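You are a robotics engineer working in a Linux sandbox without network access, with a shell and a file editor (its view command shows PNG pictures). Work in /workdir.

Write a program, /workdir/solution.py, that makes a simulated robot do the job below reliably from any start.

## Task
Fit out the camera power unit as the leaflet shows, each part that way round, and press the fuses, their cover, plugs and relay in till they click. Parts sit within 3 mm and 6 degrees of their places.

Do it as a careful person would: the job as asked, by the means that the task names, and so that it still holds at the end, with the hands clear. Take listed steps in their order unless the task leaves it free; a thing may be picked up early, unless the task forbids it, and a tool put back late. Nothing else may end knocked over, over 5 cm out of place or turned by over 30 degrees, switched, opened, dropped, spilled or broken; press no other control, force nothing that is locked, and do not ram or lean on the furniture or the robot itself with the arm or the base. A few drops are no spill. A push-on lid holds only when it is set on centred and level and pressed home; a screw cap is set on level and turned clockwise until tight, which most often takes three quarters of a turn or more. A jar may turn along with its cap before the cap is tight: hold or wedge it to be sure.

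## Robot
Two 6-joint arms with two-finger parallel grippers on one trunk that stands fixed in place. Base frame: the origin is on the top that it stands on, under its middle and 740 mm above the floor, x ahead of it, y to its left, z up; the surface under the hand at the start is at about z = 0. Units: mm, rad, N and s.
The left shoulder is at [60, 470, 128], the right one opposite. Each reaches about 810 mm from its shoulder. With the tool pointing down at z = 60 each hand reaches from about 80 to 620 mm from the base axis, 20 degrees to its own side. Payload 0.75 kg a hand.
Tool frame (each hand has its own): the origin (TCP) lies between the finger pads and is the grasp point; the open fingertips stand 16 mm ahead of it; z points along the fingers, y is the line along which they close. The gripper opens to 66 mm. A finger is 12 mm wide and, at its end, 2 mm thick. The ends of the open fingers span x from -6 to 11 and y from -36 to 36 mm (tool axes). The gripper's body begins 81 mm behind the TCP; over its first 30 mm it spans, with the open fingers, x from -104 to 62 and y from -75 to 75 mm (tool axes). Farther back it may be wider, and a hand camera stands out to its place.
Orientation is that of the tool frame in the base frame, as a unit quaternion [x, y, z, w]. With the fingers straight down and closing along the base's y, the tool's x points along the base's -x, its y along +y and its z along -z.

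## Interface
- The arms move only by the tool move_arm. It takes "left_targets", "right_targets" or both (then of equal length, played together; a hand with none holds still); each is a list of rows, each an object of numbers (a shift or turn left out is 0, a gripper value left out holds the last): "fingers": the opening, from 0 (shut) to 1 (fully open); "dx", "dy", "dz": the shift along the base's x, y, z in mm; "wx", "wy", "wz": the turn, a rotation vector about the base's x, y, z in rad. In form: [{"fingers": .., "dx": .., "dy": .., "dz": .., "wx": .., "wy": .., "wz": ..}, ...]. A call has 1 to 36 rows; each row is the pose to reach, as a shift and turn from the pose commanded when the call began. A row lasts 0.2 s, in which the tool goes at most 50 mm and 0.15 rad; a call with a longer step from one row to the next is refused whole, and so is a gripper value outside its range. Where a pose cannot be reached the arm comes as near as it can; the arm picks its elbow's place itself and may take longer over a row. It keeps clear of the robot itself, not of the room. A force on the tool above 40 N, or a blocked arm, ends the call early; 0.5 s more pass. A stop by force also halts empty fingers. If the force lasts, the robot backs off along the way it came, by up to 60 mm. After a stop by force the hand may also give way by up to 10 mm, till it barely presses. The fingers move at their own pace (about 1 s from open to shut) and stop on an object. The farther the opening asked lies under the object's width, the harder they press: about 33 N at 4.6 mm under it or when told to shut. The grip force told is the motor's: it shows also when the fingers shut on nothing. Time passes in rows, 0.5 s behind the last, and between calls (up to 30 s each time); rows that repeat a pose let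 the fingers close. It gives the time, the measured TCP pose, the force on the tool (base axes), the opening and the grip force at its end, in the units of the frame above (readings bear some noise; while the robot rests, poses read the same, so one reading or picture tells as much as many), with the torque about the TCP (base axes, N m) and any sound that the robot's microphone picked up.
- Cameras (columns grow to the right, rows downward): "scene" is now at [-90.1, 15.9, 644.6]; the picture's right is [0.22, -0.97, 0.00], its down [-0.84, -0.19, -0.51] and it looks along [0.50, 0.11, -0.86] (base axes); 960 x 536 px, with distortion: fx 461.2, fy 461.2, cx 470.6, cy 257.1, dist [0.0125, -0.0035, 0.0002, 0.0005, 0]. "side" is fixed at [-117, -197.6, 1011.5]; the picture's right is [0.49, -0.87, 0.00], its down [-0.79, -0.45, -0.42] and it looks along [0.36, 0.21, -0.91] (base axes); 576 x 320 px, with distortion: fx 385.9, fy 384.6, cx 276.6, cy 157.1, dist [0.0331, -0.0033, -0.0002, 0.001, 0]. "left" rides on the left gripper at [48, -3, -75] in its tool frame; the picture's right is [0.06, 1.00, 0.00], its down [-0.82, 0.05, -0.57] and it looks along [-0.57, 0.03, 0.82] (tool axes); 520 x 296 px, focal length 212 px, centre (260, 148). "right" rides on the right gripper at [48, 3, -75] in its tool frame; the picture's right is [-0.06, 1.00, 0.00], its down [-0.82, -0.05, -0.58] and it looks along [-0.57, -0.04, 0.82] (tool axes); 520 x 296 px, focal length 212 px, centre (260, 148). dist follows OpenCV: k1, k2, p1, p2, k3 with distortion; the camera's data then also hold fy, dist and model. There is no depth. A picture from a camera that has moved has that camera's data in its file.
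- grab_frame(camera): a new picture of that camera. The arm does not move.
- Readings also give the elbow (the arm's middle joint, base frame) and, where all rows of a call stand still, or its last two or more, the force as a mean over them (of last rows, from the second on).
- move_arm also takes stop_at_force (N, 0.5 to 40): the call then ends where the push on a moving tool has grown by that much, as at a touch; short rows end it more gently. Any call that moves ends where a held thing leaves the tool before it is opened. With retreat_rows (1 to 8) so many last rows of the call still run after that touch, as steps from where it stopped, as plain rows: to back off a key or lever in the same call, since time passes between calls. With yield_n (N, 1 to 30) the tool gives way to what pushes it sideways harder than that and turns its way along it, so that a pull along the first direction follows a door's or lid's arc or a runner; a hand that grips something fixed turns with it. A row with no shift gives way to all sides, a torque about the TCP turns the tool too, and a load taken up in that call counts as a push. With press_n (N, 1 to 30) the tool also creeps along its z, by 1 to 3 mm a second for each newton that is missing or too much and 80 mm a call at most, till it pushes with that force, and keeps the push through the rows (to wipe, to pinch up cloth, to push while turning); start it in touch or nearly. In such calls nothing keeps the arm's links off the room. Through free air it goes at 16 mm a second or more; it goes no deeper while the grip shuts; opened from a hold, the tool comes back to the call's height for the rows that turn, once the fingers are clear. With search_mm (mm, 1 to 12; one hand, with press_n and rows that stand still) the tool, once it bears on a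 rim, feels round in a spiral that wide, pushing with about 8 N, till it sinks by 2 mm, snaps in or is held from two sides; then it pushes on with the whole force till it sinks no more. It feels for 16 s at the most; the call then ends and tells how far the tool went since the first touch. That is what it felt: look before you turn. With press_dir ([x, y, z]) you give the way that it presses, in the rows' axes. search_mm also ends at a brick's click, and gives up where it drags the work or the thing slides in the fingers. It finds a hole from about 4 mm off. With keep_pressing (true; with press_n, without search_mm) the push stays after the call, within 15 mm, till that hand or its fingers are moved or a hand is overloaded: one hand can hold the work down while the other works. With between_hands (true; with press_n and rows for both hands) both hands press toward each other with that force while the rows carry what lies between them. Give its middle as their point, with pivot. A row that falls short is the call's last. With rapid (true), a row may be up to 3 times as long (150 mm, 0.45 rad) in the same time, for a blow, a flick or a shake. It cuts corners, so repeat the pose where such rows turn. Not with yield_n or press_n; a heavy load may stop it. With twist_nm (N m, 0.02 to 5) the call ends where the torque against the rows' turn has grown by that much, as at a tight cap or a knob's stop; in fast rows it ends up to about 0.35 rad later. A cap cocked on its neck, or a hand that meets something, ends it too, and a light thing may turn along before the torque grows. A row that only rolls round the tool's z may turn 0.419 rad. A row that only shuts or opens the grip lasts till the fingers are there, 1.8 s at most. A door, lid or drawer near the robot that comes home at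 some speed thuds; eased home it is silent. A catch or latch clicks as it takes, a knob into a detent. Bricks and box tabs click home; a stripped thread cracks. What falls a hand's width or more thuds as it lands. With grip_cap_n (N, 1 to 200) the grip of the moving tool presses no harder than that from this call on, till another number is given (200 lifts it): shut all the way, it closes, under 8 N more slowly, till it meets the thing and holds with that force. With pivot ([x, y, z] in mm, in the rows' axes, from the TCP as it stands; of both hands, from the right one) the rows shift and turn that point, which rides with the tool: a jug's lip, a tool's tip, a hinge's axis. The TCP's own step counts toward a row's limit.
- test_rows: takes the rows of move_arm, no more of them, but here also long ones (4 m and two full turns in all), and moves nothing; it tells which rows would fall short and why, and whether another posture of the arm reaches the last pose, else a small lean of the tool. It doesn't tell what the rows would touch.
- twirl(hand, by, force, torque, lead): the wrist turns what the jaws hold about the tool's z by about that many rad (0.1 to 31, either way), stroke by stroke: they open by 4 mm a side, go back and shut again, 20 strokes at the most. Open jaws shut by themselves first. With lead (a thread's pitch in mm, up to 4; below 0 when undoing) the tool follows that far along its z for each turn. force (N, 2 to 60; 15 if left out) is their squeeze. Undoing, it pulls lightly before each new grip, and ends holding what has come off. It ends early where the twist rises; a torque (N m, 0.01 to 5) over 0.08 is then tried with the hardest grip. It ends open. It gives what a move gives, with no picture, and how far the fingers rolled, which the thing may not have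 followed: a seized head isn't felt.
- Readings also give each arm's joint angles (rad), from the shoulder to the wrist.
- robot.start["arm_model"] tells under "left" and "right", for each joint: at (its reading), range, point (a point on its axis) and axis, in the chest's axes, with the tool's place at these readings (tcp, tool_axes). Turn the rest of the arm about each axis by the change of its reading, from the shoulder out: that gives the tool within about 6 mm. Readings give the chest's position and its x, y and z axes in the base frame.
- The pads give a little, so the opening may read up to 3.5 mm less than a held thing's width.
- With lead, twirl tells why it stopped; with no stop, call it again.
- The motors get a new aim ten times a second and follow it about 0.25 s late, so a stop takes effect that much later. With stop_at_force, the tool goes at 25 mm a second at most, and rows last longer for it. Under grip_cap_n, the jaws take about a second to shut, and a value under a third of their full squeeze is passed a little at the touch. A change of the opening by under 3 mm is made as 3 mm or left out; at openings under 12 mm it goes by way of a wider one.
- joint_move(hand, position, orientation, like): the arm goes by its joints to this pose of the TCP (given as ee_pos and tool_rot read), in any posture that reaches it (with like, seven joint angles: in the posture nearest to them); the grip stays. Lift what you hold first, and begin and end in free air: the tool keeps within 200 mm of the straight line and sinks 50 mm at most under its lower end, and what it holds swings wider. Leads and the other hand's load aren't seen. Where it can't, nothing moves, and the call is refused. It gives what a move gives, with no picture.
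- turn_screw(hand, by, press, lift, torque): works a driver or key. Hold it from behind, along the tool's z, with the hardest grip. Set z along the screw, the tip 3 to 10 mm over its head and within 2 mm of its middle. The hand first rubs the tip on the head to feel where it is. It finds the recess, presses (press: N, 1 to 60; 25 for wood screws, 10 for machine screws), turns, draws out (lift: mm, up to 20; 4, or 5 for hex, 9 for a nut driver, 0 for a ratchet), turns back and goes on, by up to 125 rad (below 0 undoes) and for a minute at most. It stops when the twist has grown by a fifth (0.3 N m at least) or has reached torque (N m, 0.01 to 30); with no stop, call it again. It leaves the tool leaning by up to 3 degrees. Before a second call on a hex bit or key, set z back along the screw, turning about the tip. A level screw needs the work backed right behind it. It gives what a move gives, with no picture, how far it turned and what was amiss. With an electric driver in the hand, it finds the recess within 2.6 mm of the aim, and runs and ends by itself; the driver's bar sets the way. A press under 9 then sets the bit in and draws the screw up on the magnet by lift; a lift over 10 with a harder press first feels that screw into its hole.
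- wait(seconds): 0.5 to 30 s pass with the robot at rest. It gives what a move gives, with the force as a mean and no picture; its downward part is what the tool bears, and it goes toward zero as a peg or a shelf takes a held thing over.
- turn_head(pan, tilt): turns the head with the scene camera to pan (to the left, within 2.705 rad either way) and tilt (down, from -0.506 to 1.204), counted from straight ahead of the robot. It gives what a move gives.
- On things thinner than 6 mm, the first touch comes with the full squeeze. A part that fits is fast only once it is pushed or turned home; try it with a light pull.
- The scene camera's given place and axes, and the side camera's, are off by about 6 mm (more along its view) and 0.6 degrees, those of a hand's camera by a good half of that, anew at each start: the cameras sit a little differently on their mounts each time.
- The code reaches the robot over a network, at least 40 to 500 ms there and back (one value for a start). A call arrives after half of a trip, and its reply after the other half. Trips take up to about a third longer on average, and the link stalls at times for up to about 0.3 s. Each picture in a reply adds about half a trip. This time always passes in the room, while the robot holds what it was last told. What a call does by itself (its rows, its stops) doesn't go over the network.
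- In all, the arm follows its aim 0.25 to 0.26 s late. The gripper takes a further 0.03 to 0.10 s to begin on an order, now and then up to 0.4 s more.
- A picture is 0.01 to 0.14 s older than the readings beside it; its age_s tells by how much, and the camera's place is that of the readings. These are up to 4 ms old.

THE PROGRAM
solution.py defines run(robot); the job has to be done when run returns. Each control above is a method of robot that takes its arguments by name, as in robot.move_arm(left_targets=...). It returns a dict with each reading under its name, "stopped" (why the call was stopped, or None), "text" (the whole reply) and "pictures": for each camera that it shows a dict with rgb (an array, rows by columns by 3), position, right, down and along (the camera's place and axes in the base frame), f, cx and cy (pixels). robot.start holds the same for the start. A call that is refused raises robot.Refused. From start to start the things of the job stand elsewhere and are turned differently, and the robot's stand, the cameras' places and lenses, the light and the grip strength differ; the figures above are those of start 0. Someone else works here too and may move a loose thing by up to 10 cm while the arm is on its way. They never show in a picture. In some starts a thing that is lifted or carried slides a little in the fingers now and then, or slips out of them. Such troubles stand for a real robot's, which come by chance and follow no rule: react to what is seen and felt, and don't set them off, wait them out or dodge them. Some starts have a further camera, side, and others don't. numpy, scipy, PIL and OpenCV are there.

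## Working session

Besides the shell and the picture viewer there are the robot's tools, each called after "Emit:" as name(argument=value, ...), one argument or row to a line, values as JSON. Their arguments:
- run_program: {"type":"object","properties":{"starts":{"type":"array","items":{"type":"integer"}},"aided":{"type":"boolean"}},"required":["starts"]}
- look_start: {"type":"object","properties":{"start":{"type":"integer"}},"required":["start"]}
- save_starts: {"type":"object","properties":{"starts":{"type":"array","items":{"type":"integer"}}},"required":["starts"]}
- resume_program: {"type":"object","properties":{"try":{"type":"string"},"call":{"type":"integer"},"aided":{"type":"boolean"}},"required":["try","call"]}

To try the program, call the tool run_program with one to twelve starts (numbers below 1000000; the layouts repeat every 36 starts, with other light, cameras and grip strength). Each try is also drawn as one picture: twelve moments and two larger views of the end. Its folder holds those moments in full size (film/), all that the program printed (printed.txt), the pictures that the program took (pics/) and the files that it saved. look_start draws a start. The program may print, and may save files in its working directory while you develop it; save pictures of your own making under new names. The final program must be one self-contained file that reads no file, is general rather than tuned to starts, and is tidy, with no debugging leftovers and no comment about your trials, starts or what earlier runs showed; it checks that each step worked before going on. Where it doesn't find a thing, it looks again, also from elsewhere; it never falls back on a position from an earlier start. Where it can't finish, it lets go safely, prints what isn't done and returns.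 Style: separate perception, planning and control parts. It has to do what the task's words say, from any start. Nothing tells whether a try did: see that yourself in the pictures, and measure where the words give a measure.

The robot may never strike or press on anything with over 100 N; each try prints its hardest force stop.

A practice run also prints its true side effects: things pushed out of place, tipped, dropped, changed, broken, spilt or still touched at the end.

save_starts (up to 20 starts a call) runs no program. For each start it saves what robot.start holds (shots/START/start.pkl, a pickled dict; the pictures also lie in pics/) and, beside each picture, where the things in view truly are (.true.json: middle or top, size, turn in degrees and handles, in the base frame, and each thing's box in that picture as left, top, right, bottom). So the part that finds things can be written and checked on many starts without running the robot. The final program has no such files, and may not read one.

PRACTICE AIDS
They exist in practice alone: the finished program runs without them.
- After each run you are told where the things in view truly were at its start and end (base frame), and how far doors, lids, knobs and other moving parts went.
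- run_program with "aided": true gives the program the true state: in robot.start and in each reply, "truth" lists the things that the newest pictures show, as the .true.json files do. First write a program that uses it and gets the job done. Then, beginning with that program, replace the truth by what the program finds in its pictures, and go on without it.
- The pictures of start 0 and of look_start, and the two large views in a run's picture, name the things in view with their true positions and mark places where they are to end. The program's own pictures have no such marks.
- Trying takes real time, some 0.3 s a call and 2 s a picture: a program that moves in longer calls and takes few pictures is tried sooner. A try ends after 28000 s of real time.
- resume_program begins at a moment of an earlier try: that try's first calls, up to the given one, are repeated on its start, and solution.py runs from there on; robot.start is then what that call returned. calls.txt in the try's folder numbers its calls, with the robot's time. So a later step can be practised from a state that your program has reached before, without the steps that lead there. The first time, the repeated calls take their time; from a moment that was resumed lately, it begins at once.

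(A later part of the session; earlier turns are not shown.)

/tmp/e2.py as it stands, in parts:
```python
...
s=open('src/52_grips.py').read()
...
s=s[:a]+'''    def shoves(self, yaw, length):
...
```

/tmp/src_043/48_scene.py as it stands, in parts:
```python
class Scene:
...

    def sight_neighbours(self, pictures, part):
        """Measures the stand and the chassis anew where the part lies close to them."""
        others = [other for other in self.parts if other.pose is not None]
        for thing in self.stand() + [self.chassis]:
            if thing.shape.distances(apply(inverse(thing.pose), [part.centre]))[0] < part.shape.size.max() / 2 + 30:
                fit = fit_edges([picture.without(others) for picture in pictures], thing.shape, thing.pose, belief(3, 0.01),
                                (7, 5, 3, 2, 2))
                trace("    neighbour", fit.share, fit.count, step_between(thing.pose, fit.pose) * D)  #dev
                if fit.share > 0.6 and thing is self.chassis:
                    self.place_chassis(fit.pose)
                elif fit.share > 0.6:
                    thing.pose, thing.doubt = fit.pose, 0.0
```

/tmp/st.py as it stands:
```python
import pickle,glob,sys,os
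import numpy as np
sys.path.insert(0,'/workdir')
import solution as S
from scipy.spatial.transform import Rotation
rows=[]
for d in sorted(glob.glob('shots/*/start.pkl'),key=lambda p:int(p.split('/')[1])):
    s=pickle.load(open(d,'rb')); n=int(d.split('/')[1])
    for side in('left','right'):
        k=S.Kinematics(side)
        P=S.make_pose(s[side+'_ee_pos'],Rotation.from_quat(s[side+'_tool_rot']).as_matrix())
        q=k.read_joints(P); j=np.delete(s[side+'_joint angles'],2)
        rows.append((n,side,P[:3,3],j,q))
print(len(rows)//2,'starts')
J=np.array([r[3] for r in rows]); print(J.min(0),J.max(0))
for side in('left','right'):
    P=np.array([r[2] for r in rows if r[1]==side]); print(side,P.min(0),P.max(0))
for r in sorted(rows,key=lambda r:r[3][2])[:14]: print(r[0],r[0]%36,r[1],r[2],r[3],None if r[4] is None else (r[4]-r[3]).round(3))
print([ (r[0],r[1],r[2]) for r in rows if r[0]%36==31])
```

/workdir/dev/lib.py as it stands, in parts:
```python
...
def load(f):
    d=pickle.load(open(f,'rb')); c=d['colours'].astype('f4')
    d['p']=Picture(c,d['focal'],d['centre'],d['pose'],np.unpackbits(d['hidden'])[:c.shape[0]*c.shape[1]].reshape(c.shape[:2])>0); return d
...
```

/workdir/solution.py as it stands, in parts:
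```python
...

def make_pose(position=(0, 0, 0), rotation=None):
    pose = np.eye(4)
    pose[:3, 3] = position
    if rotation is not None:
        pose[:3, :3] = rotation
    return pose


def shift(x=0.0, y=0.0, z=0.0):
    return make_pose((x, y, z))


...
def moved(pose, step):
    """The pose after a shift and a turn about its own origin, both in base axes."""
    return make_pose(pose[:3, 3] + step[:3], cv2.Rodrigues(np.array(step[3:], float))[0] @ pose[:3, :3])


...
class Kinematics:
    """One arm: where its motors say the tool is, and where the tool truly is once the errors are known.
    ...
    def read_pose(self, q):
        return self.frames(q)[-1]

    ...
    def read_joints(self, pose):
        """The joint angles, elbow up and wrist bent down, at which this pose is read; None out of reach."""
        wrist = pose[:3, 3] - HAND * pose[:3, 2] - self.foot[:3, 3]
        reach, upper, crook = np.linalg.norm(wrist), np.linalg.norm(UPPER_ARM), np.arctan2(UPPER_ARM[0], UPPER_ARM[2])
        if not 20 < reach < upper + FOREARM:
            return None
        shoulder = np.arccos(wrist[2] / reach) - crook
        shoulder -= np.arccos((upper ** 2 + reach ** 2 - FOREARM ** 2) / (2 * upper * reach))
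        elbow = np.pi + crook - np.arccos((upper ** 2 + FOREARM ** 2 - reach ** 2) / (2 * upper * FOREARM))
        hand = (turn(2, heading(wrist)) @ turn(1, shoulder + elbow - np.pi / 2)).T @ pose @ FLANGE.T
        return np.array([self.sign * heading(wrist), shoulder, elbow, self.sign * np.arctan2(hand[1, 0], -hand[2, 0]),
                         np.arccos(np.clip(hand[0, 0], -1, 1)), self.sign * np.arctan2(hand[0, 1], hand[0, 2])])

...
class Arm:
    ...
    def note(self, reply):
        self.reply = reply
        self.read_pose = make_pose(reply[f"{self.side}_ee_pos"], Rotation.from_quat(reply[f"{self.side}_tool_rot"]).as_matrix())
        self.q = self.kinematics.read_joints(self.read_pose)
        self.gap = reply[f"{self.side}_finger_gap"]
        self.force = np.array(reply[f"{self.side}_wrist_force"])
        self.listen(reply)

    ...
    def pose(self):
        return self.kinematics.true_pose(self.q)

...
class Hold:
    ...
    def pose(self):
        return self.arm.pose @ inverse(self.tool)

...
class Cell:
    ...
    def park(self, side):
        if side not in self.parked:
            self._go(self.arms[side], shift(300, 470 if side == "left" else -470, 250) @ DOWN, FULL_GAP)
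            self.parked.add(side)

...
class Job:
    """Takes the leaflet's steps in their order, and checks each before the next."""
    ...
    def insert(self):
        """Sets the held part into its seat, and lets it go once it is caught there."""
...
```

```bash
cd /workdir; python3 build.py final; python3 /tmp/st.py | head -12; cat src/48_scene.py | head -75; cat > /tmp/park.py <<'E'
import pickle,sys,copy,time
import numpy as np
sys.path.insert(0,'/workdir')
import solution as S
from scipy.spatial.transform import Rotation as R
base=pickle.load(open('shots/247/start.pkl','rb'))
class Fake:
    class Refused(Exception): pass
    def __init__(s,qs):
        s.k={d:S.Kinematics(d) for d in qs}; s.q=dict(qs); s.aim={d:s.k[d].read_pose(qs[d]) for d in qs}
        s.low=1e9; s.start=s.reply()
        s.start['pictures']={d:{'position':(s.aim[d]@s.k[d].read_mount)[:3,3]} for d in qs}
    def reply(s,text=''):
        r={'stopped':None,'text':text}
        for d in s.q:
            P=s.k[d].read_pose(s.q[d]); s.low=min(s.low,P[2,3])
            r[d+'_ee_pos']=(P[:3,3]+rng.normal(0,.4,3)).round(1); r[d+'_tool_rot']=R.from_matrix(P[:3,:3]).as_quat().round(3)
            r[d+'_finger_gap']=66.; r[d+'_wrist_force']=[0,0,0]; r[d+'_joint angles']=np.insert(s.q[d],2,0).round(3).tolist()
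        return r
    def joint_move(s,hand,position,orientation,like):
        P=S.make_pose(position,R.from_quat(orientation).as_matrix()); q=s.k[hand].read_joints(P)
        if q is None: raise s.Refused('far')
        s.q[hand]=q; s.aim[hand]=P; return s.reply()
    def move_arm(s,**kw):
        (key,rows),=kw.items(); d=key.split('_')[0]; text=''
        for row in rows:
            P=S.moved(s.aim[d],np.array([row[n] for n in('dx','dy','dz','wx','wy','wz')])); q=s.k[d].read_joints(P)
            s.low=min(s.low,P[2,3])
            if q is None: text='out of reach'
            else: s.q[d]=q
        s.aim[d]=P; return s.reply(text)
rng=np.random.default_rng(0); bad=0; n=0; low=1e9; t=time.time()
while n<400:
    side=('left','right')[n%2]; k=S.Kinematics(side)
    P=S.shift(rng.uniform(260,440),-k.sign*rng.uniform(-60,660),rng.uniform(180,345))@S.DOWN
    q=k.read_joints(P)
    if q is None:
        w=P[:3,3]+[0,0,S.HAND]-k.foot[:3,3]; P[:3,3]-=w*(1-605.8/np.linalg.norm(w)); q=k.read_joints(P)
        q=q+rng.uniform(-.15,0.05)*np.array([0,-.5,1,0,-.5,0])
    o='right' if side=='left' else 'left'
    f=Fake({side:q,o:S.Kinematics(o).read_joints(S.shift(350,k.sign*450,250)@S.DOWN)}); n+=1
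    job=S.Job(f)
    try:
        job.cell.park('left'); job.cell.park('right')
        assert np.linalg.norm(job.cell.arms[side].pose[:3,3]-[300,-k.sign*470,250])<25
        low=min(low,f.low)
    except Exception as e:
        bad+=1; print(side,P[:3,3].round(),q.round(2),repr(e))
print(bad,'bad of',n,'lowest',low,time.time()-t)
E
python3 /tmp/park.py | tail -30
```

```text
2613 lines
57 starts
[-0.475 -0.342  0.248 -0.003  1.491 -0.475] [1.127e+00 8.620e-01 1.759e+00 2.000e-03 2.035e+00 1.124e+00]
left [276.6  10.1 208.6] [411.8 464.1 331.4]
right [ 278.3 -636.1  195.4] [413.6  13.1 310.9]
247 31 right [289.9  13.1 211.1] [1.127 0.862 0.248 0.    2.035 1.124] None
25 25 left [353.6  26.9 208.6] [0.986 0.806 0.368 0.002 1.983 0.983] [-0.    -0.001  0.003 -0.002 -0.003  0.001]
20 20 right [290.    6.3 209.9] [1.121 0.766 0.442 0.002 1.946 1.117] [-0.     0.    -0.001 -0.001  0.    -0.   ]
29 29 left [350.7  52.8 235.1] [0.962 0.66  0.552 0.    1.948 0.96 ] [ 0.    -0.001 -0.002 -0.    -0.001  0.   ]
10 10 right [289.7  -0.4 209.2] [1.115 0.707 0.555 0.002 1.895 1.112] [ 0.001 -0.003  0.004 -0.002 -0.003 -0.   ]
11 11 right [352.1 -38.7 208.9] [0.976 0.693 0.581 0.    1.885 0.974] [-0.    -0.001  0.002 -0.001 -0.002  0.002]
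4 4 right [352. -39. 209.] [0.976 0.688 0.59  0.    1.88  0.972] [-0.     0.001 -0.003 -0.001  0.002  0.001]
310 22 right [289.  -20.9 237.1] [1.098 0.63  0.595 0.002 1.932 1.096] [ 0.001 -0.001  0.003 -0.    -0.002  0.001]


class Scene:
    """What is known of the table."""

    def __init__(self):
        self.parts, self.chassis, self.fixtures = parts_in_order(), Thing(CHASSIS), fixtures()
        self.cover = next(part for part in self.parts if part.kind.name == "fuse cover")
        self.scenery, self.clutter, self.missed = [], [], []
        self.camera_step, self.anchored = np.eye(4), False
        self.picture = self.last_overview = self.wall = None

    def things(self, skip=()):
        everything = self.fixtures + [self.chassis] + self.scenery + self.parts + self.clutter
        return [thing for thing in everything if thing.pose is not None and thing not in skip]

    def seated(self):
        return [part for part in self.parts if part.seated]

    def within_reach(self):
        """The seated parts, but for the fuses once their cover is on."""
        return [part for part in self.seated() if not (self.cover.seated and part.kind.thin)]

    def taken(self, place, part):
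        """Whether another part is seated here."""
        return any(np.linalg.norm(place - other.centre) < 9 for other in self.seated() if other is not part)

    def stand(self):
        return [thing for thing in self.scenery if thing.shape is STAND]

    def backdrop(self, part):
        """The things that a part may lie on or against, and whose looks are known."""
        others = [other for other in self.parts if other is not part and other.pose is not None]
        return [self.chassis] + self.stand() + [other for other in others if other.seated or not other.tumbled]

    def place_chassis(self, pose):
        for part in self.seated():
            part.pose = pose @ inverse(self.chassis.pose) @ part.pose
        self.chassis.pose = pose

    def anchor(self, chassis):
        """Sets the head's camera right by the chassis' true pose, and reads its last picture again."""
        self.camera_step, self.anchored = camera_step(self.picture, self.chassis.pose, chassis), True
        self.chassis.pose = chassis
        self.update(self.picture)

    def overview(self, picture):
        """The picture spread over the table, without the robot's post and feet but with vivid things in front of them."""
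        chroma = np.linalg.norm(picture.colours[..., 1:], axis=2)
        vivid = cv2.dilate((chroma > 25 + 0.4 * picture.colours[..., 0]).astype("u1"), np.ones((5, 5))) > 0
        hidden = picture.hidden | (picture.mask_of(self.fixtures) & ~vivid)
        return Overview(Picture(picture.colours, picture.focal, picture.centre, picture.pose, hidden))

    def open_cells(self, overview, skip=()):
        """The cells where a loose part may show."""
        known = [thing for thing in self.things(skip) if thing not in self.fixtures + self.clutter + self.stand()]
        return ~overview.covered(known, 1) & (GROUND[..., 1] > -430) & (GROUND[..., 0] < 640)

    def update(self, picture):
        """Takes in a picture from the head."""
        picture.pose = self.camera_step @ picture.pose
        self.picture = picture
        self.last_overview = overview = self.overview(picture)
        keep("survey", picture)  #dev
        self._follow_chassis(overview)
        self.wall = find_wall(overview, 8.0 if self.anchored else 25.0)
        self.scenery = find_boards(overview) + find_leaflet(picture) + [self.wall]
        loose = [part for part in self.parts if not part.seated]
        found = find_parts(overview, loose, self.open_cells(overview, loose), self.missed, 0.3)
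        for part in loose:
            part.pose, part.doubt = found.get(part), 2.0
        for part in loose:
            if part.last_seen is None:
                part.table_before = overview.tone
            elif part.tumbled:
0 bad of 400 lowest 163.1292920882076 15.527025938034058
```

Emit:
run_program(
  starts=[247,218,221,224,227,230,233,236,239,242,245,248],
)

```text
start 247: the program ran to its end; ended at 1865 s after 860 calls; force stops 0; side effects: none; picture: runs/048_start247/film.png
truly, at the start (base frame, mm): supply module middle [259.0, 509.0, 17.0], turned 13.0 degrees; backup battery middle [161.0, 353.0, 26.0], turned -136.0 degrees; purple fuse middle [109.0, 16.0, 3.0], turned -53.0 degrees; pink fuse middle [69.0, 76.0, 3.0], turned -11.0 degrees; orange fuse middle [232.0, -169.0, 9.0], turned -118.0 degrees; red fuse middle [332.0, -216.0, 3.0], turned 62.0 degrees; output plug middle [390.0, 312.0, 6.0], turned -46.0 degrees; output plug middle [408.0, 107.0, 6.0], turned 135.0 degrees; output plug middle [90.0, -218.0, 6.0], turned -15.0 degrees; output plug middle [421.0, -114.0, 6.0], turned 125.0 degrees; blue relay middle [331.0, -62.0, 14.0], turned -175.0 degrees; fuse cover middle [306.0, 382.0, 14.0], turned -107.0 degrees; fuse stand middle [228.0, -95.0, 8.0], turned -90.0 degrees; power unit chassis middle [263.0, 150.0, 11.0], turned -90.0 degrees; leaflet middle [587.0, 150.0, 133.0], turned -90.0 degrees; sensor board middle [246.0, -326.0, 23.0], turned -90.0 degrees
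truly, at the end (base frame, mm): supply module middle [319.0, 210.0, 23.0], turned -90.0 degrees; backup battery middle [318.0, 91.0, 32.0], turned -90.0 degrees; purple fuse middle [247.0, 241.0, 22.0], turned -90.0 degrees; pink fuse middle [247.0, 207.0, 22.0], turned -90.0 degrees; orange fuse middle [247.0, 173.0, 22.0], turned -90.0 degrees; red fuse middle [247.0, 139.0, 22.0], turned -91.0 degrees; output plug middle [197.0, 207.0, 24.0], turned 90.0 degrees; output plug middle [197.0, 173.0, 24.0], turned 90.0 degrees; output plug middle [197.0, 139.0, 24.0], turned 89.0 degrees; output plug middle [197.0, 241.0, 24.0], turned 90.0 degrees; blue relay middle [233.0, 75.0, 31.0], turned 178.0 degrees; fuse cover middle [247.0, 190.0, 24.0], turned -90.0 degrees; diode ring middle [330.0, -414.0, 19.0], turned -90.0 degrees; power board middle [246.0, -414.0, 21.0], turned -90.0 degrees; ribbed parts board middle [288.0, -370.0, 8.0], turned -90.0 degrees; sealing ring middle [330.0, -326.0, 18.0], turned -90.0 degrees
All parts are fitted.

start 218: the program ran to its end; ended at 2007 s after 800 calls; force stops 0; side effects: none; picture: runs/048_start218/film.png
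truly, at the start (base frame, mm): supply module middle [238.0, 414.0, 17.0], turned 153.0 degrees; backup battery middle [360.0, 402.0, 26.0], turned -67.0 degrees; purple fuse middle [340.0, -56.0, 6.0], turned 20.0 degrees; pink fuse middle [316.0, -184.0, 3.0], turned 64.0 degrees; orange fuse middle [374.0, 32.0, 3.0], turned -1.0 degrees; red fuse middle [139.0, 158.0, 3.0], turned 98.0 degrees; output plug middle [83.0, -70.0, 6.0], turned 88.0 degrees; output plug middle [70.0, 78.0, 6.0], turned 108.0 degrees; output plug middle [116.0, 258.0, 6.0], turned 17.0 degrees; output plug middle [75.0, 143.0, 6.0], turned -1.0 degrees; blue relay middle [378.0, -122.0, 14.0], turned 174.0 degrees; fuse cover middle [515.0, 535.0, 14.0], turned 142.0 degrees; fuse stand middle [278.0, -45.0, 8.0], turned -90.0 degrees; power unit chassis middle [313.0, 200.0, 11.0], turned -90.0 degrees; leaflet middle [573.0, 171.0, 133.0], turned -86.0 degrees; sensor board middle [296.0, -276.0, 23.0], turned -90.0 degrees
truly, at the end (base frame, mm): supply module middle [370.0, 260.0, 23.0], turned -90.0 degrees; backup battery middle [370.0, 140.0, 32.0], turned -90.0 degrees; purple fuse middle [297.0, 291.0, 22.0], turned -89.0 degrees; pink fuse middle [297.0, 257.0, 22.0], turned -91.0 degrees; orange fuse middle [297.0, 223.0, 22.0], turned -90.0 degrees; red fuse middle [297.0, 189.0, 22.0], turned -90.0 degrees; output plug middle [247.0, 257.0, 24.0], turned 90.0 degrees; output plug middle [247.0, 189.0, 24.0], turned 90.0 degrees; output plug middle [247.0, 291.0, 24.0], turned 89.0 degrees; output plug middle [247.0, 223.0, 24.0], turned 90.0 degrees; blue relay middle [283.0, 124.0, 31.0], turned 179.0 degrees; fuse cover middle [297.0, 240.0, 24.0], turned 90.0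 degrees; power board middle [296.0, -364.0, 21.0], turned -90.0 degrees; diode ring middle [380.0, -364.0, 19.0], turned -90.0 degrees; ribbed parts board middle [338.0, -320.0, 8.0], turned -90.0 degrees; sensor board middle [296.0, -276.0, 23.0], turned -90.0 degrees
All parts are fitted.

start 221: the program ran to its end; ended at 1648 s after 759 calls; force stops 0; side effects: none; picture: runs/048_start221/film.png
truly, at the start (base frame, mm): supply module middle [69.0, 294.0, 17.0], turned 138.0 degrees; backup battery middle [303.0, 410.0, 26.0], turned -122.0 degrees; purple fuse middle [298.0, 21.0, 9.0], turned -48.0 degrees; pink fuse middle [286.0, -111.0, 9.0], turned -175.0 degrees; orange fuse middle [101.0, 15.0, 3.0], turned 167.0 degrees; red fuse middle [450.0, -33.0, 3.0], turned -8.0 degrees; output plug middle [453.0, 380.0, 6.0], turned 34.0 degrees; output plug middle [159.0, 253.0, 6.0], turned 24.0 degrees; output plug middle [60.0, -78.0, 6.0], turned 65.0 degrees; output plug middle [425.0, 10.0, 6.0], turned 171.0 degrees; blue relay middle [470.0, 87.0, 14.0], turned 113.0 degrees; fuse cover middle [386.0, 535.0, 14.0], turned -89.0 degrees; diode ring middle [380.0, -364.0, 19.0], turned -90.0 degrees; power board middle [296.0, -364.0, 21.0], turned -90.0 degrees; ribbed parts board middle [338.0, -320.0, 8.0], turned -90.0 degrees; tail cap middle [403.0, -655.0, 39.0], turned -78.0 degrees
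truly, at the end (base frame, mm): supply module middle [370.0, 259.0, 23.0], turned -90.0 degrees; backup battery middle [370.0, 140.0, 32.0], turned -90.0 degrees; purple fuse middle [297.0, 291.0, 22.0], turned -90.0 degrees; pink fuse middle [297.0, 257.0, 22.0], turned -90.0 degrees; orange fuse middle [297.0, 223.0, 22.0], turned -90.0 degrees; red fuse middle [297.0, 189.0, 22.0], turned -90.0 degrees; output plug middle [247.0, 223.0, 24.0], turned 89.0 degrees; output plug middle [247.0, 257.0, 24.0], turned 90.0 degrees; output plug middle [247.0, 189.0, 24.0], turned 90.0 degrees; output plug middle [247.0, 291.0, 24.0], turned 90.0 degrees; blue relay middle [283.0, 124.0, 31.0], turned 179.0 degrees; fuse cover middle [297.0, 240.0, 24.0], turned -90.0 degrees; power board middle [296.0, -364.0, 21.0], turned -90.0 degrees; diode ring middle [380.0, -364.0, 19.0], turned -90.0 degrees; ribbed parts board middle [338.0, -320.0, 8.0], turned -90.0 degrees; sensor board middle [296.0, -276.0, 23.0], turned -90.0 degrees
All parts are fitted.

start 224: the program ran to its end; ended at 1665 s after 788 calls; force stops 0; side effects: none; picture: runs/048_start224/film.png
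truly, at the start (base frame, mm): supply module middle [174.0, 308.0, 17.0], turned 161.0 degrees; backup battery middle [255.0, 426.0, 26.0], turned -123.0 degrees; purple fuse middle [138.0, -20.0, 3.0], turned 97.0 degrees; pink fuse middle [305.0, -276.0, 3.0], turned -3.0 degrees; orange fuse middle [375.0, -215.0, 3.0], turned -73.0 degrees; red fuse middle [175.0, 37.0, 3.0], turned 43.0 degrees; output plug middle [188.0, -217.0, 6.0], turned -170.0 degrees; output plug middle [447.0, -66.0, 6.0], turned 94.0 degrees; output plug middle [455.0, -122.0, 6.0], turned -26.0 degrees; output plug middle [495.0, 87.0, 6.0], turned 19.0 degrees; blue relay middle [371.0, -296.0, 14.0], turned 68.0 degrees; fuse cover middle [478.0, 259.0, 14.0], turned 99.0 degrees; fuse stand middle [278.0, -145.0, 8.0], turned -90.0 degrees; power unit chassis middle [313.0, 100.0, 11.0], turned -90.0 degrees; leaflet middle [637.0, 100.0, 133.0], turned -90.0 degrees; sensor board middle [296.0, -376.0, 23.0], turned -90.0 degrees
truly, at the end (base frame, mm): supply module middle [369.0, 160.0, 23.0], turned -90.0 degrees; backup battery middle [368.0, 41.0, 32.0], turned -90.0 degrees; purple fuse middle [297.0, 191.0, 22.0], turned -91.0 degrees; pink fuse middle [297.0, 157.0, 22.0], turned 91.0 degrees; orange fuse middle [297.0, 123.0, 22.0], turned 90.0 degrees; red fuse middle [297.0, 89.0, 22.0], turned 90.0 degrees; output plug middle [247.0, 157.0, 24.0], turned 90.0 degrees; output plug middle [247.0, 123.0, 24.0], turned 90.0 degrees; output plug middle [247.0, 191.0, 24.0], turned 90.0 degrees; output plug middle [247.0, 89.0, 24.0], turned 89.0 degrees; blue relay middle [283.0, 24.0, 31.0], turned 180.0 degrees; fuse cover middle [297.0, 140.0, 24.0], turned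 90.0 degrees; power board middle [296.0, -464.0, 21.0], turned -90.0 degrees; diode ring middle [380.0, -464.0, 19.0], turned -90.0 degrees; sensor board middle [296.0, -376.0, 23.0], turned -90.0 degrees; ribbed parts board middle [338.0, -420.0, 8.0], turned -90.0 degrees
All parts are fitted.

start 227: the program ran to its end; ended at 2117 s after 883 calls; force stops 0; side effects: none; picture: runs/048_start227/film.png
truly, at the start (base frame, mm): supply module middle [232.0, 350.0, 17.0], turned -120.0 degrees; backup battery middle [134.0, 157.0, 26.0], turned -129.0 degrees; purple fuse middle [87.0, 21.0, 3.0], turned 41.0 degrees; pink fuse middle [472.0, -4.0, 3.0], turned 114.0 degrees; orange fuse middle [277.0, -186.0, 9.0], turned -155.0 degrees; red fuse middle [400.0, -217.0, 3.0], turned -33.0 degrees; output plug middle [168.0, 7.0, 6.0], turned -111.0 degrees; output plug middle [74.0, -129.0, 6.0], turned 19.0 degrees; output plug middle [175.0, -96.0, 6.0], turned -123.0 degrees; output plug middle [444.0, -59.0, 6.0], turned 20.0 degrees; blue relay middle [278.0, -282.0, 14.0], turned -146.0 degrees; fuse cover middle [539.0, 360.0, 14.0], turned 163.0 degrees; fuse stand middle [278.0, -145.0, 8.0], turned -90.0 degrees; power unit chassis middle [313.0, 100.0, 11.0], turned -90.0 degrees; leaflet middle [613.0, 93.0, 133.0], turned -92.0 degrees; sealing ring middle [380.0, -376.0, 18.0], turned -90.0 degrees
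truly, at the end (base frame, mm): supply module middle [370.0, 159.0, 23.0], turned -90.0 degrees; backup battery middle [369.0, 41.0, 32.0], turned -90.0 degrees; purple fuse middle [297.0, 191.0, 22.0], turned -90.0 degrees; pink fuse middle [297.0, 157.0, 22.0], turned -90.0 degrees; orange fuse middle [297.0, 123.0, 22.0], turned -91.0 degrees; red fuse middle [297.0, 89.0, 22.0], turned -91.0 degrees; output plug middle [247.0, 157.0, 24.0], turned 90.0 degrees; output plug middle [247.0, 89.0, 24.0], turned 89.0 degrees; output plug middle [247.0, 123.0, 24.0], turned 89.0 degrees; output plug middle [247.0, 191.0, 24.0], turned 90.0 degrees; blue relay middle [283.0, 24.0, 31.0], turned 179.0 degrees; fuse cover middle [297.0, 140.0, 24.0], turned 90.0 degrees; power board middle [296.0, -464.0, 21.0], turned -90.0 degrees; diode ring middle [380.0, -464.0, 19.0], turned -90.0 degrees; sensor board middle [296.0, -376.0, 23.0], turned -90.0 degrees; ribbed parts board middle [338.0, -420.0, 8.0], turned -90.0 degrees
All parts are fitted.

start 230: the program ran to its end; ended at 2080 s after 843 calls; force stops 0; side effects: none; picture: runs/048_start230/film.png
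truly, at the start (base frame, mm): supply module middle [118.0, 262.0, 17.0], turned -43.0 degrees; backup battery middle [463.0, 204.0, 26.0], turned -103.0 degrees; purple fuse middle [248.0, -287.0, 3.0], turned 157.0 degrees; pink fuse middle [486.0, -132.0, 3.0], turned 83.0 degrees; orange fuse middle [358.0, -64.0, 7.0], turned -4.0 degrees; red fuse middle [494.0, 126.0, 3.0], turned -173.0 degrees; output plug middle [507.0, 74.0, 6.0], turned 171.0 degrees; output plug middle [120.0, -279.0, 6.0], turned -147.0 degrees; output plug middle [162.0, -66.0, 6.0], turned -32.0 degrees; output plug middle [454.0, 84.0, 6.0], turned -78.0 degrees; blue relay middle [127.0, -3.0, 14.0], turned 23.0 degrees; fuse cover middle [354.0, 364.0, 14.0], turned 152.0 degrees; fuse stand middle [294.0, -139.0, 8.0], turned -95.0 degrees; power unit chassis middle [313.0, 100.0, 11.0], turned -90.0 degrees; sensor board middle [296.0, -376.0, 23.0], turned -90.0 degrees; sealing ring middle [380.0, -376.0, 18.0], turned -90.0 degrees
truly, at the end (base frame, mm): supply module middle [369.0, 159.0, 23.0], turned -90.0 degrees; backup battery middle [370.0, 40.0, 32.0], turned -90.0 degrees; purple fuse middle [297.0, 191.0, 22.0], turned -90.0 degrees; pink fuse middle [297.0, 157.0, 22.0], turned -90.0 degrees; orange fuse middle [297.0, 123.0, 22.0], turned -90.0 degrees; red fuse middle [297.0, 89.0, 22.0], turned 91.0 degrees; output plug middle [247.0, 191.0, 24.0], turned 90.0 degrees; output plug middle [247.0, 123.0, 24.0], turned 90.0 degrees; output plug middle [247.0, 157.0, 24.0], turned 90.0 degrees; output plug middle [247.0, 89.0, 24.0], turned 90.0 degrees; blue relay middle [283.0, 24.0, 31.0], turned 180.0 degrees; fuse cover middle [297.0, 140.0, 24.0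], turned 90.0 degrees; power board middle [296.0, -464.0, 21.0], turned -90.0 degrees; diode ring middle [380.0, -464.0, 19.0], turned -90.0 degrees; sensor board middle [296.0, -376.0, 23.0], turned -90.0 degrees; ribbed parts board middle [338.0, -420.0, 8.0], turned -90.0 degrees
All parts are fitted.

start 233: the program ran to its end; ended at 1801 s after 833 calls; force stops 0; side effects: none; picture: runs/048_start233/film.png
truly, at the start (base frame, mm): supply module middle [176.0, 343.0, 17.0], turned -79.0 degrees; backup battery middle [335.0, 388.0, 26.0], turned 109.0 degrees; purple fuse middle [159.0, -111.0, 3.0], turned 94.0 degrees; pink fuse middle [108.0, -71.0, 3.0], turned 147.0 degrees; orange fuse middle [424.0, -96.0, 3.0], turned -79.0 degrees; red fuse middle [451.0, -55.0, 3.0], turned -176.0 degrees; output plug middle [211.0, -292.0, 6.0], turned -179.0 degrees; output plug middle [363.0, -152.0, 6.0], turned 64.0 degrees; output plug middle [105.0, -157.0, 6.0], turned 108.0 degrees; output plug middle [159.0, 11.0, 6.0], turned -59.0 degrees; blue relay middle [102.0, 61.0, 14.0], turned 43.0 degrees; fuse cover middle [447.0, 376.0, 14.0], turned -46.0 degrees; power unit chassis middle [313.0, 100.0, 11.0], turned -90.0 degrees; fuse stand middle [278.0, -145.0, 8.0], turned -90.0 degrees; leaflet middle [628.0, 115.0, 133.0], turned -91.0 degrees; sensor board middle [296.0, -376.0, 23.0], turned -90.0 degrees
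truly, at the end (base frame, mm): supply module middle [368.0, 161.0, 23.0], turned -90.0 degrees; backup battery middle [369.0, 41.0, 32.0], turned -90.0 degrees; purple fuse middle [297.0, 192.0, 22.0], turned -90.0 degrees; pink fuse middle [297.0, 158.0, 22.0], turned 91.0 degrees; orange fuse middle [297.0, 124.0, 22.0], turned 90.0 degrees; red fuse middle [297.0, 90.0, 22.0], turned -90.0 degrees; output plug middle [247.0, 124.0, 24.0], turned 90.0 degrees; output plug middle [247.0, 192.0, 24.0], turned 90.0 degrees; output plug middle [247.0, 158.0, 24.0], turned 90.0 degrees; output plug middle [247.0, 90.0, 24.0], turned 89.0 degrees; blue relay middle [283.0, 25.0, 31.0], turned 178.0 degrees; fuse cover middle [297.0, 141.0, 24.0], turned -90.0 degrees; power board middle [296.0, -464.0, 21.0], turned -90.0 degrees; diode ring middle [380.0, -464.0, 19.0], turned -90.0 degrees; sensor board middle [296.0, -376.0, 23.0], turned -90.0 degrees; ribbed parts board middle [338.0, -420.0, 8.0], turned -90.0 degrees
All parts are fitted.

start 236: the program ran to its end; ended at 1665 s after 814 calls; force stops 0; side effects: none; picture: runs/048_start236/film.png
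truly, at the start (base frame, mm): supply module middle [201.0, 354.0, 17.0], turned -102.0 degrees; backup battery middle [62.0, 255.0, 26.0], turned -69.0 degrees; purple fuse middle [489.0, -21.0, 3.0], turned -96.0 degrees; pink fuse middle [462.0, 124.0, 3.0], turned 140.0 degrees; orange fuse middle [451.0, -134.0, 9.0], turned -53.0 degrees; red fuse middle [487.0, 56.0, 3.0], turned -133.0 degrees; output plug middle [152.0, 211.0, 6.0], turned -112.0 degrees; output plug middle [254.0, -189.0, 6.0], turned 105.0 degrees; output plug middle [448.0, 187.0, 6.0], turned 150.0 degrees; output plug middle [188.0, -219.0, 6.0], turned -93.0 degrees; blue relay middle [250.0, -110.0, 14.0], turned -141.0 degrees; fuse cover middle [500.0, 417.0, 14.0], turned 91.0 degrees; power unit chassis middle [313.0, 100.0, 11.0], turned -90.0 degrees; fuse stand middle [391.0, -178.0, 8.0], turned -101.0 degrees; leaflet middle [624.0, 78.0, 133.0], turned -88.0 degrees; sensor board middle [296.0, -376.0, 23.0], turned -90.0 degrees
truly, at the end (base frame, mm): supply module middle [369.0, 160.0, 23.0], turned -90.0 degrees; backup battery middle [370.0, 41.0, 32.0], turned -90.0 degrees; purple fuse middle [297.0, 191.0, 22.0], turned -90.0 degrees; pink fuse middle [297.0, 157.0, 22.0], turned -91.0 degrees; orange fuse middle [297.0, 123.0, 22.0], turned -91.0 degrees; red fuse middle [297.0, 89.0, 22.0], turned -90.0 degrees; output plug middle [247.0, 191.0, 24.0], turned 90.0 degrees; output plug middle [247.0, 123.0, 24.0], turned 90.0 degrees; output plug middle [247.0, 157.0, 24.0], turned 89.0 degrees; output plug middle [247.0, 89.0, 24.0], turned 90.0 degrees; blue relay middle [283.0, 24.0, 31.0], turned 179.0 degrees; fuse cover middle [297.0, 140.0, 24.0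], turned 90.0 degrees; power board middle [296.0, -464.0, 21.0], turned -90.0 degrees; diode ring middle [380.0, -464.0, 19.0], turned -90.0 degrees; sensor board middle [296.0, -376.0, 23.0], turned -90.0 degrees; ribbed parts board middle [338.0, -420.0, 8.0], turned -90.0 degrees
All parts are fitted.

start 239: the program ran to its end; ended at 1746 s after 784 calls; force stops 0; side effects: none; picture: runs/048_start239/film.png
truly, at the start (base frame, mm): supply module middle [296.0, 312.0, 17.0], turned 152.0 degrees; backup battery middle [480.0, 195.0, 26.0], turned -81.0 degrees; purple fuse middle [123.0, -145.0, 3.0], turned 7.0 degrees; pink fuse middle [470.0, -242.0, 3.0], turned 142.0 degrees; orange fuse middle [329.0, -175.0, 8.0], turned 1.0 degrees; red fuse middle [134.0, 14.0, 3.0], turned -65.0 degrees; output plug middle [169.0, 173.0, 6.0], turned -134.0 degrees; output plug middle [273.0, -91.0, 12.0], turned -14.0 degrees; output plug middle [400.0, -128.0, 6.0], turned 50.0 degrees; output plug middle [486.0, -52.0, 6.0], turned -164.0 degrees; blue relay middle [307.0, -297.0, 14.0], turned -86.0 degrees; fuse cover middle [576.0, 346.0, 14.0], turned -12.0 degrees; fuse stand middle [272.0, -151.0, 8.0], turned -89.0 degrees; power unit chassis middle [313.0, 100.0, 11.0], turned -90.0 degrees; leaflet middle [627.0, 88.0, 133.0], turned -89.0 degrees; sealing ring middle [380.0, -376.0, 18.0], turned -90.0 degrees
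truly, at the end (base frame, mm): supply module middle [369.0, 160.0, 23.0], turned -89.0 degrees; backup battery middle [369.0, 41.0, 32.0], turned -90.0 degrees; purple fuse middle [297.0, 191.0, 22.0], turned -90.0 degrees; pink fuse middle [297.0, 157.0, 22.0], turned -90.0 degrees; orange fuse middle [297.0, 123.0, 22.0], turned -90.0 degrees; red fuse middle [297.0, 89.0, 22.0], turned -90.0 degrees; output plug middle [247.0, 123.0, 24.0], turned 89.0 degrees; output plug middle [247.0, 89.0, 24.0], turned 90.0 degrees; output plug middle [247.0, 157.0, 24.0], turned 90.0 degrees; output plug middle [247.0, 191.0, 24.0], turned 90.0 degrees; blue relay middle [283.0, 24.0, 31.0], turned -180.0 degrees; fuse cover middle [297.0, 140.0, 24.0], turned -90.0 degrees; power board middle [296.0, -464.0, 21.0], turned -90.0 degrees; diode ring middle [380.0, -464.0, 19.0], turned -90.0 degrees; sensor board middle [296.0, -376.0, 23.0], turned -90.0 degrees; ribbed parts board middle [338.0, -420.0, 8.0], turned -90.0 degrees
All parts are fitted.

start 242: the program ran to its end; ended at 1680 s after 828 calls; force stops 0; side effects: none; picture: runs/048_start242/film.png
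truly, at the start (base frame, mm): supply module middle [476.0, 222.0, 17.0], turned 67.0 degrees; backup battery middle [369.0, 379.0, 26.0], turned -124.0 degrees; purple fuse middle [468.0, 16.0, 3.0], turned -133.0 degrees; pink fuse middle [453.0, 103.0, 3.0], turned -87.0 degrees; orange fuse middle [164.0, 76.0, 3.0], turned -151.0 degrees; red fuse middle [337.0, -285.0, 3.0], turned -45.0 degrees; output plug middle [498.0, 72.0, 6.0], turned -107.0 degrees; output plug middle [137.0, 20.0, 6.0], turned -64.0 degrees; output plug middle [394.0, -69.0, 6.0], turned 86.0 degrees; output plug middle [415.0, -146.0, 6.0], turned 38.0 degrees; blue relay middle [480.0, -173.0, 14.0], turned 148.0 degrees; fuse cover middle [487.0, 451.0, 14.0], turned 86.0 degrees; fuse stand middle [278.0, -145.0, 8.0], turned -90.0 degrees; power unit chassis middle [313.0, 100.0, 11.0], turned -90.0 degrees; leaflet middle [637.0, 100.0, 133.0], turned -90.0 degrees; sealing ring middle [380.0, -376.0, 18.0], turned -90.0 degrees
truly, at the end (base frame, mm): supply module middle [369.0, 160.0, 23.0], turned -90.0 degrees; backup battery middle [369.0, 41.0, 32.0], turned -90.0 degrees; purple fuse middle [297.0, 191.0, 22.0], turned -90.0 degrees; pink fuse middle [297.0, 157.0, 22.0], turned -90.0 degrees; orange fuse middle [297.0, 123.0, 22.0], turned -90.0 degrees; red fuse middle [297.0, 89.0, 22.0], turned -90.0 degrees; output plug middle [247.0, 89.0, 24.0], turned 90.0 degrees; output plug middle [247.0, 123.0, 24.0], turned 90.0 degrees; output plug middle [247.0, 157.0, 24.0], turned 90.0 degrees; output plug middle [247.0, 191.0, 24.0], turned 90.0 degrees; blue relay middle [283.0, 24.0, 31.0], turned 180.0 degrees; fuse cover middle [297.0, 140.0, 24.0], turned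 90.0 degrees; power board middle [296.0, -464.0, 21.0], turned -90.0 degrees; diode ring middle [380.0, -464.0, 19.0], turned -90.0 degrees; sensor board middle [296.0, -376.0, 23.0], turned -90.0 degrees; ribbed parts board middle [338.0, -420.0, 8.0], turned -90.0 degrees
All parts are fitted.

start 245: the program ran to its end; ended at 1849 s after 897 calls; force stops 0; side effects: none; picture: runs/048_start245/film.png
truly, at the start (base frame, mm): supply module middle [73.0, 271.0, 17.0], turned -39.0 degrees; backup battery middle [349.0, 305.0, 26.0], turned 137.0 degrees; purple fuse middle [192.0, -67.0, 3.0], turned -12.0 degrees; pink fuse middle [229.0, -276.0, 3.0], turned -177.0 degrees; orange fuse middle [440.0, -33.0, 3.0], turned -94.0 degrees; red fuse middle [497.0, 104.0, 3.0], turned 28.0 degrees; output plug middle [184.0, -166.0, 6.0], turned 26.0 degrees; output plug middle [426.0, -83.0, 6.0], turned -174.0 degrees; output plug middle [334.0, -259.0, 6.0], turned 32.0 degrees; output plug middle [394.0, -267.0, 6.0], turned 83.0 degrees; blue relay middle [138.0, 2.0, 14.0], turned -166.0 degrees; fuse cover middle [259.0, 467.0, 14.0], turned 9.0 degrees; power unit chassis middle [313.0, 100.0, 11.0], turned -90.0 degrees; fuse stand middle [278.0, -145.0, 8.0], turned -90.0 degrees; sensor board middle [296.0, -376.0, 23.0], turned -90.0 degrees; sealing ring middle [380.0, -376.0, 18.0], turned -90.0 degrees
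truly, at the end (base frame, mm): supply module middle [370.0, 159.0, 23.0], turned -90.0 degrees; backup battery middle [369.0, 40.0, 32.0], turned -90.0 degrees; purple fuse middle [297.0, 191.0, 22.0], turned -90.0 degrees; pink fuse middle [297.0, 157.0, 22.0], turned -90.0 degrees; orange fuse middle [297.0, 123.0, 22.0], turned -90.0 degrees; red fuse middle [297.0, 89.0, 22.0], turned 90.0 degrees; output plug middle [247.0, 191.0, 24.0], turned 90.0 degrees; output plug middle [247.0, 157.0, 24.0], turned 90.0 degrees; output plug middle [247.0, 123.0, 24.0], turned 90.0 degrees; output plug middle [247.0, 89.0, 24.0], turned 89.0 degrees; blue relay middle [283.0, 24.0, 31.0], turned 180.0 degrees; fuse cover middle [297.0, 140.0, 24.0], turned -90.0 degrees; power board middle [296.0, -464.0, 21.0], turned -90.0 degrees; diode ring middle [380.0, -464.0, 19.0], turned -90.0 degrees; sensor board middle [296.0, -376.0, 23.0], turned -90.0 degrees; ribbed parts board middle [338.0, -420.0, 8.0], turned -90.0 degrees
All parts are fitted.

start 248: the program ran to its end; ended at 1705 s after 792 calls; force stops 0; side effects: none; picture: runs/048_start248/film.png
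truly, at the start (base frame, mm): supply module middle [72.0, 266.0, 17.0], turned -69.0 degrees; backup battery middle [406.0, 372.0, 26.0], turned -122.0 degrees; purple fuse middle [142.0, 94.0, 3.0], turned 137.0 degrees; pink fuse middle [161.0, 32.0, 3.0], turned -84.0 degrees; orange fuse middle [387.0, -80.0, 3.0], turned -133.0 degrees; red fuse middle [410.0, -143.0, 3.0], turned -14.0 degrees; output plug middle [105.0, -141.0, 6.0], turned -175.0 degrees; output plug middle [470.0, 7.0, 6.0], turned 78.0 degrees; output plug middle [193.0, -240.0, 6.0], turned 64.0 degrees; output plug middle [138.0, -101.0, 6.0], turned 98.0 degrees; blue relay middle [495.0, 62.0, 14.0], turned -144.0 degrees; fuse cover middle [466.0, 184.0, 14.0], turned 87.0 degrees; fuse stand middle [278.0, -145.0, 8.0], turned -90.0 degrees; power unit chassis middle [313.0, 100.0, 11.0], turned -90.0 degrees; sealing ring middle [380.0, -376.0, 18.0], turned -90.0 degrees; sensor board middle [296.0, -376.0, 23.0], turned -90.0 degrees
truly, at the end (base frame, mm): supply module middle [369.0, 159.0, 23.0], turned -90.0 degrees; backup battery middle [369.0, 40.0, 32.0], turned -90.0 degrees; purple fuse middle [297.0, 191.0, 22.0], turned -90.0 degrees; pink fuse middle [297.0, 157.0, 22.0], turned -90.0 degrees; orange fuse middle [297.0, 123.0, 22.0], turned -90.0 degrees; red fuse middle [297.0, 89.0, 22.0], turned 90.0 degrees; output plug middle [247.0, 89.0, 24.0], turned 90.0 degrees; output plug middle [247.0, 157.0, 24.0], turned 90.0 degrees; output plug middle [247.0, 191.0, 24.0], turned 91.0 degrees; output plug middle [247.0, 123.0, 24.0], turned 89.0 degrees; blue relay middle [283.0, 24.0, 31.0], turned 178.0 degrees; fuse cover middle [297.0, 140.0, 24.0],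 turned -90.0 degrees; power board middle [296.0, -464.0, 21.0], turned -90.0 degrees; sensor board middle [296.0, -376.0, 23.0], turned -90.0 degrees; diode ring middle [380.0, -464.0, 19.0], turned -90.0 degrees; ribbed parts board middle [338.0, -420.0, 8.0], turned -90.0 degrees
All parts are fitted.
```

View /workdir/runs/048_start247/film.png

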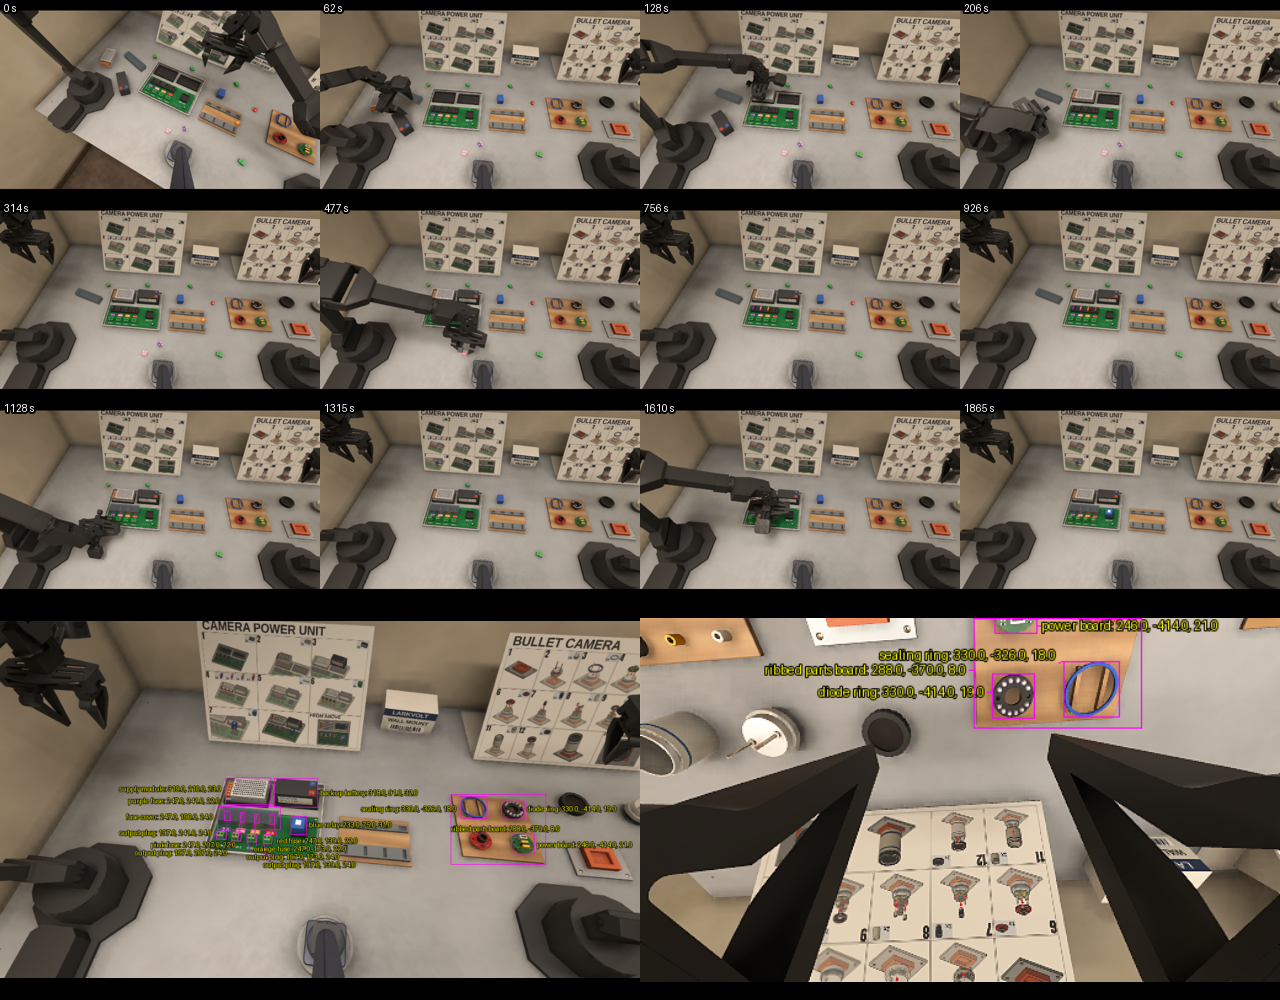

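```bash
cd /workdir; md5sum solution.py; cp solution.py /tmp/final_048.py; rm -rf /tmp/src_048; cp -r src /tmp/src_048; cat runs/04[458]_*/calls.txt | sed -E 's/^[0-9]+ [0-9.]+ s //' | cut -c1-110 | sed -E 's/[0-9.]+/N/g' | sort | uniq -c | sort -rn | head -20; grep -HiE "stop|left the|slip|thud" runs/04[458]_*/calls.txt | cut -c1-200 | head -20; awk 'length>130' solution.py | wc -l; grep -nE "#dev|trace\(|keep\(|open\(" solution.py | head
```

```text
fefc3700ea40abe61d50ee396b27ee12  solution.py
  20903 move_arm
   7216 grab_frame
    486 turn_head
    178 joint_move
0
```

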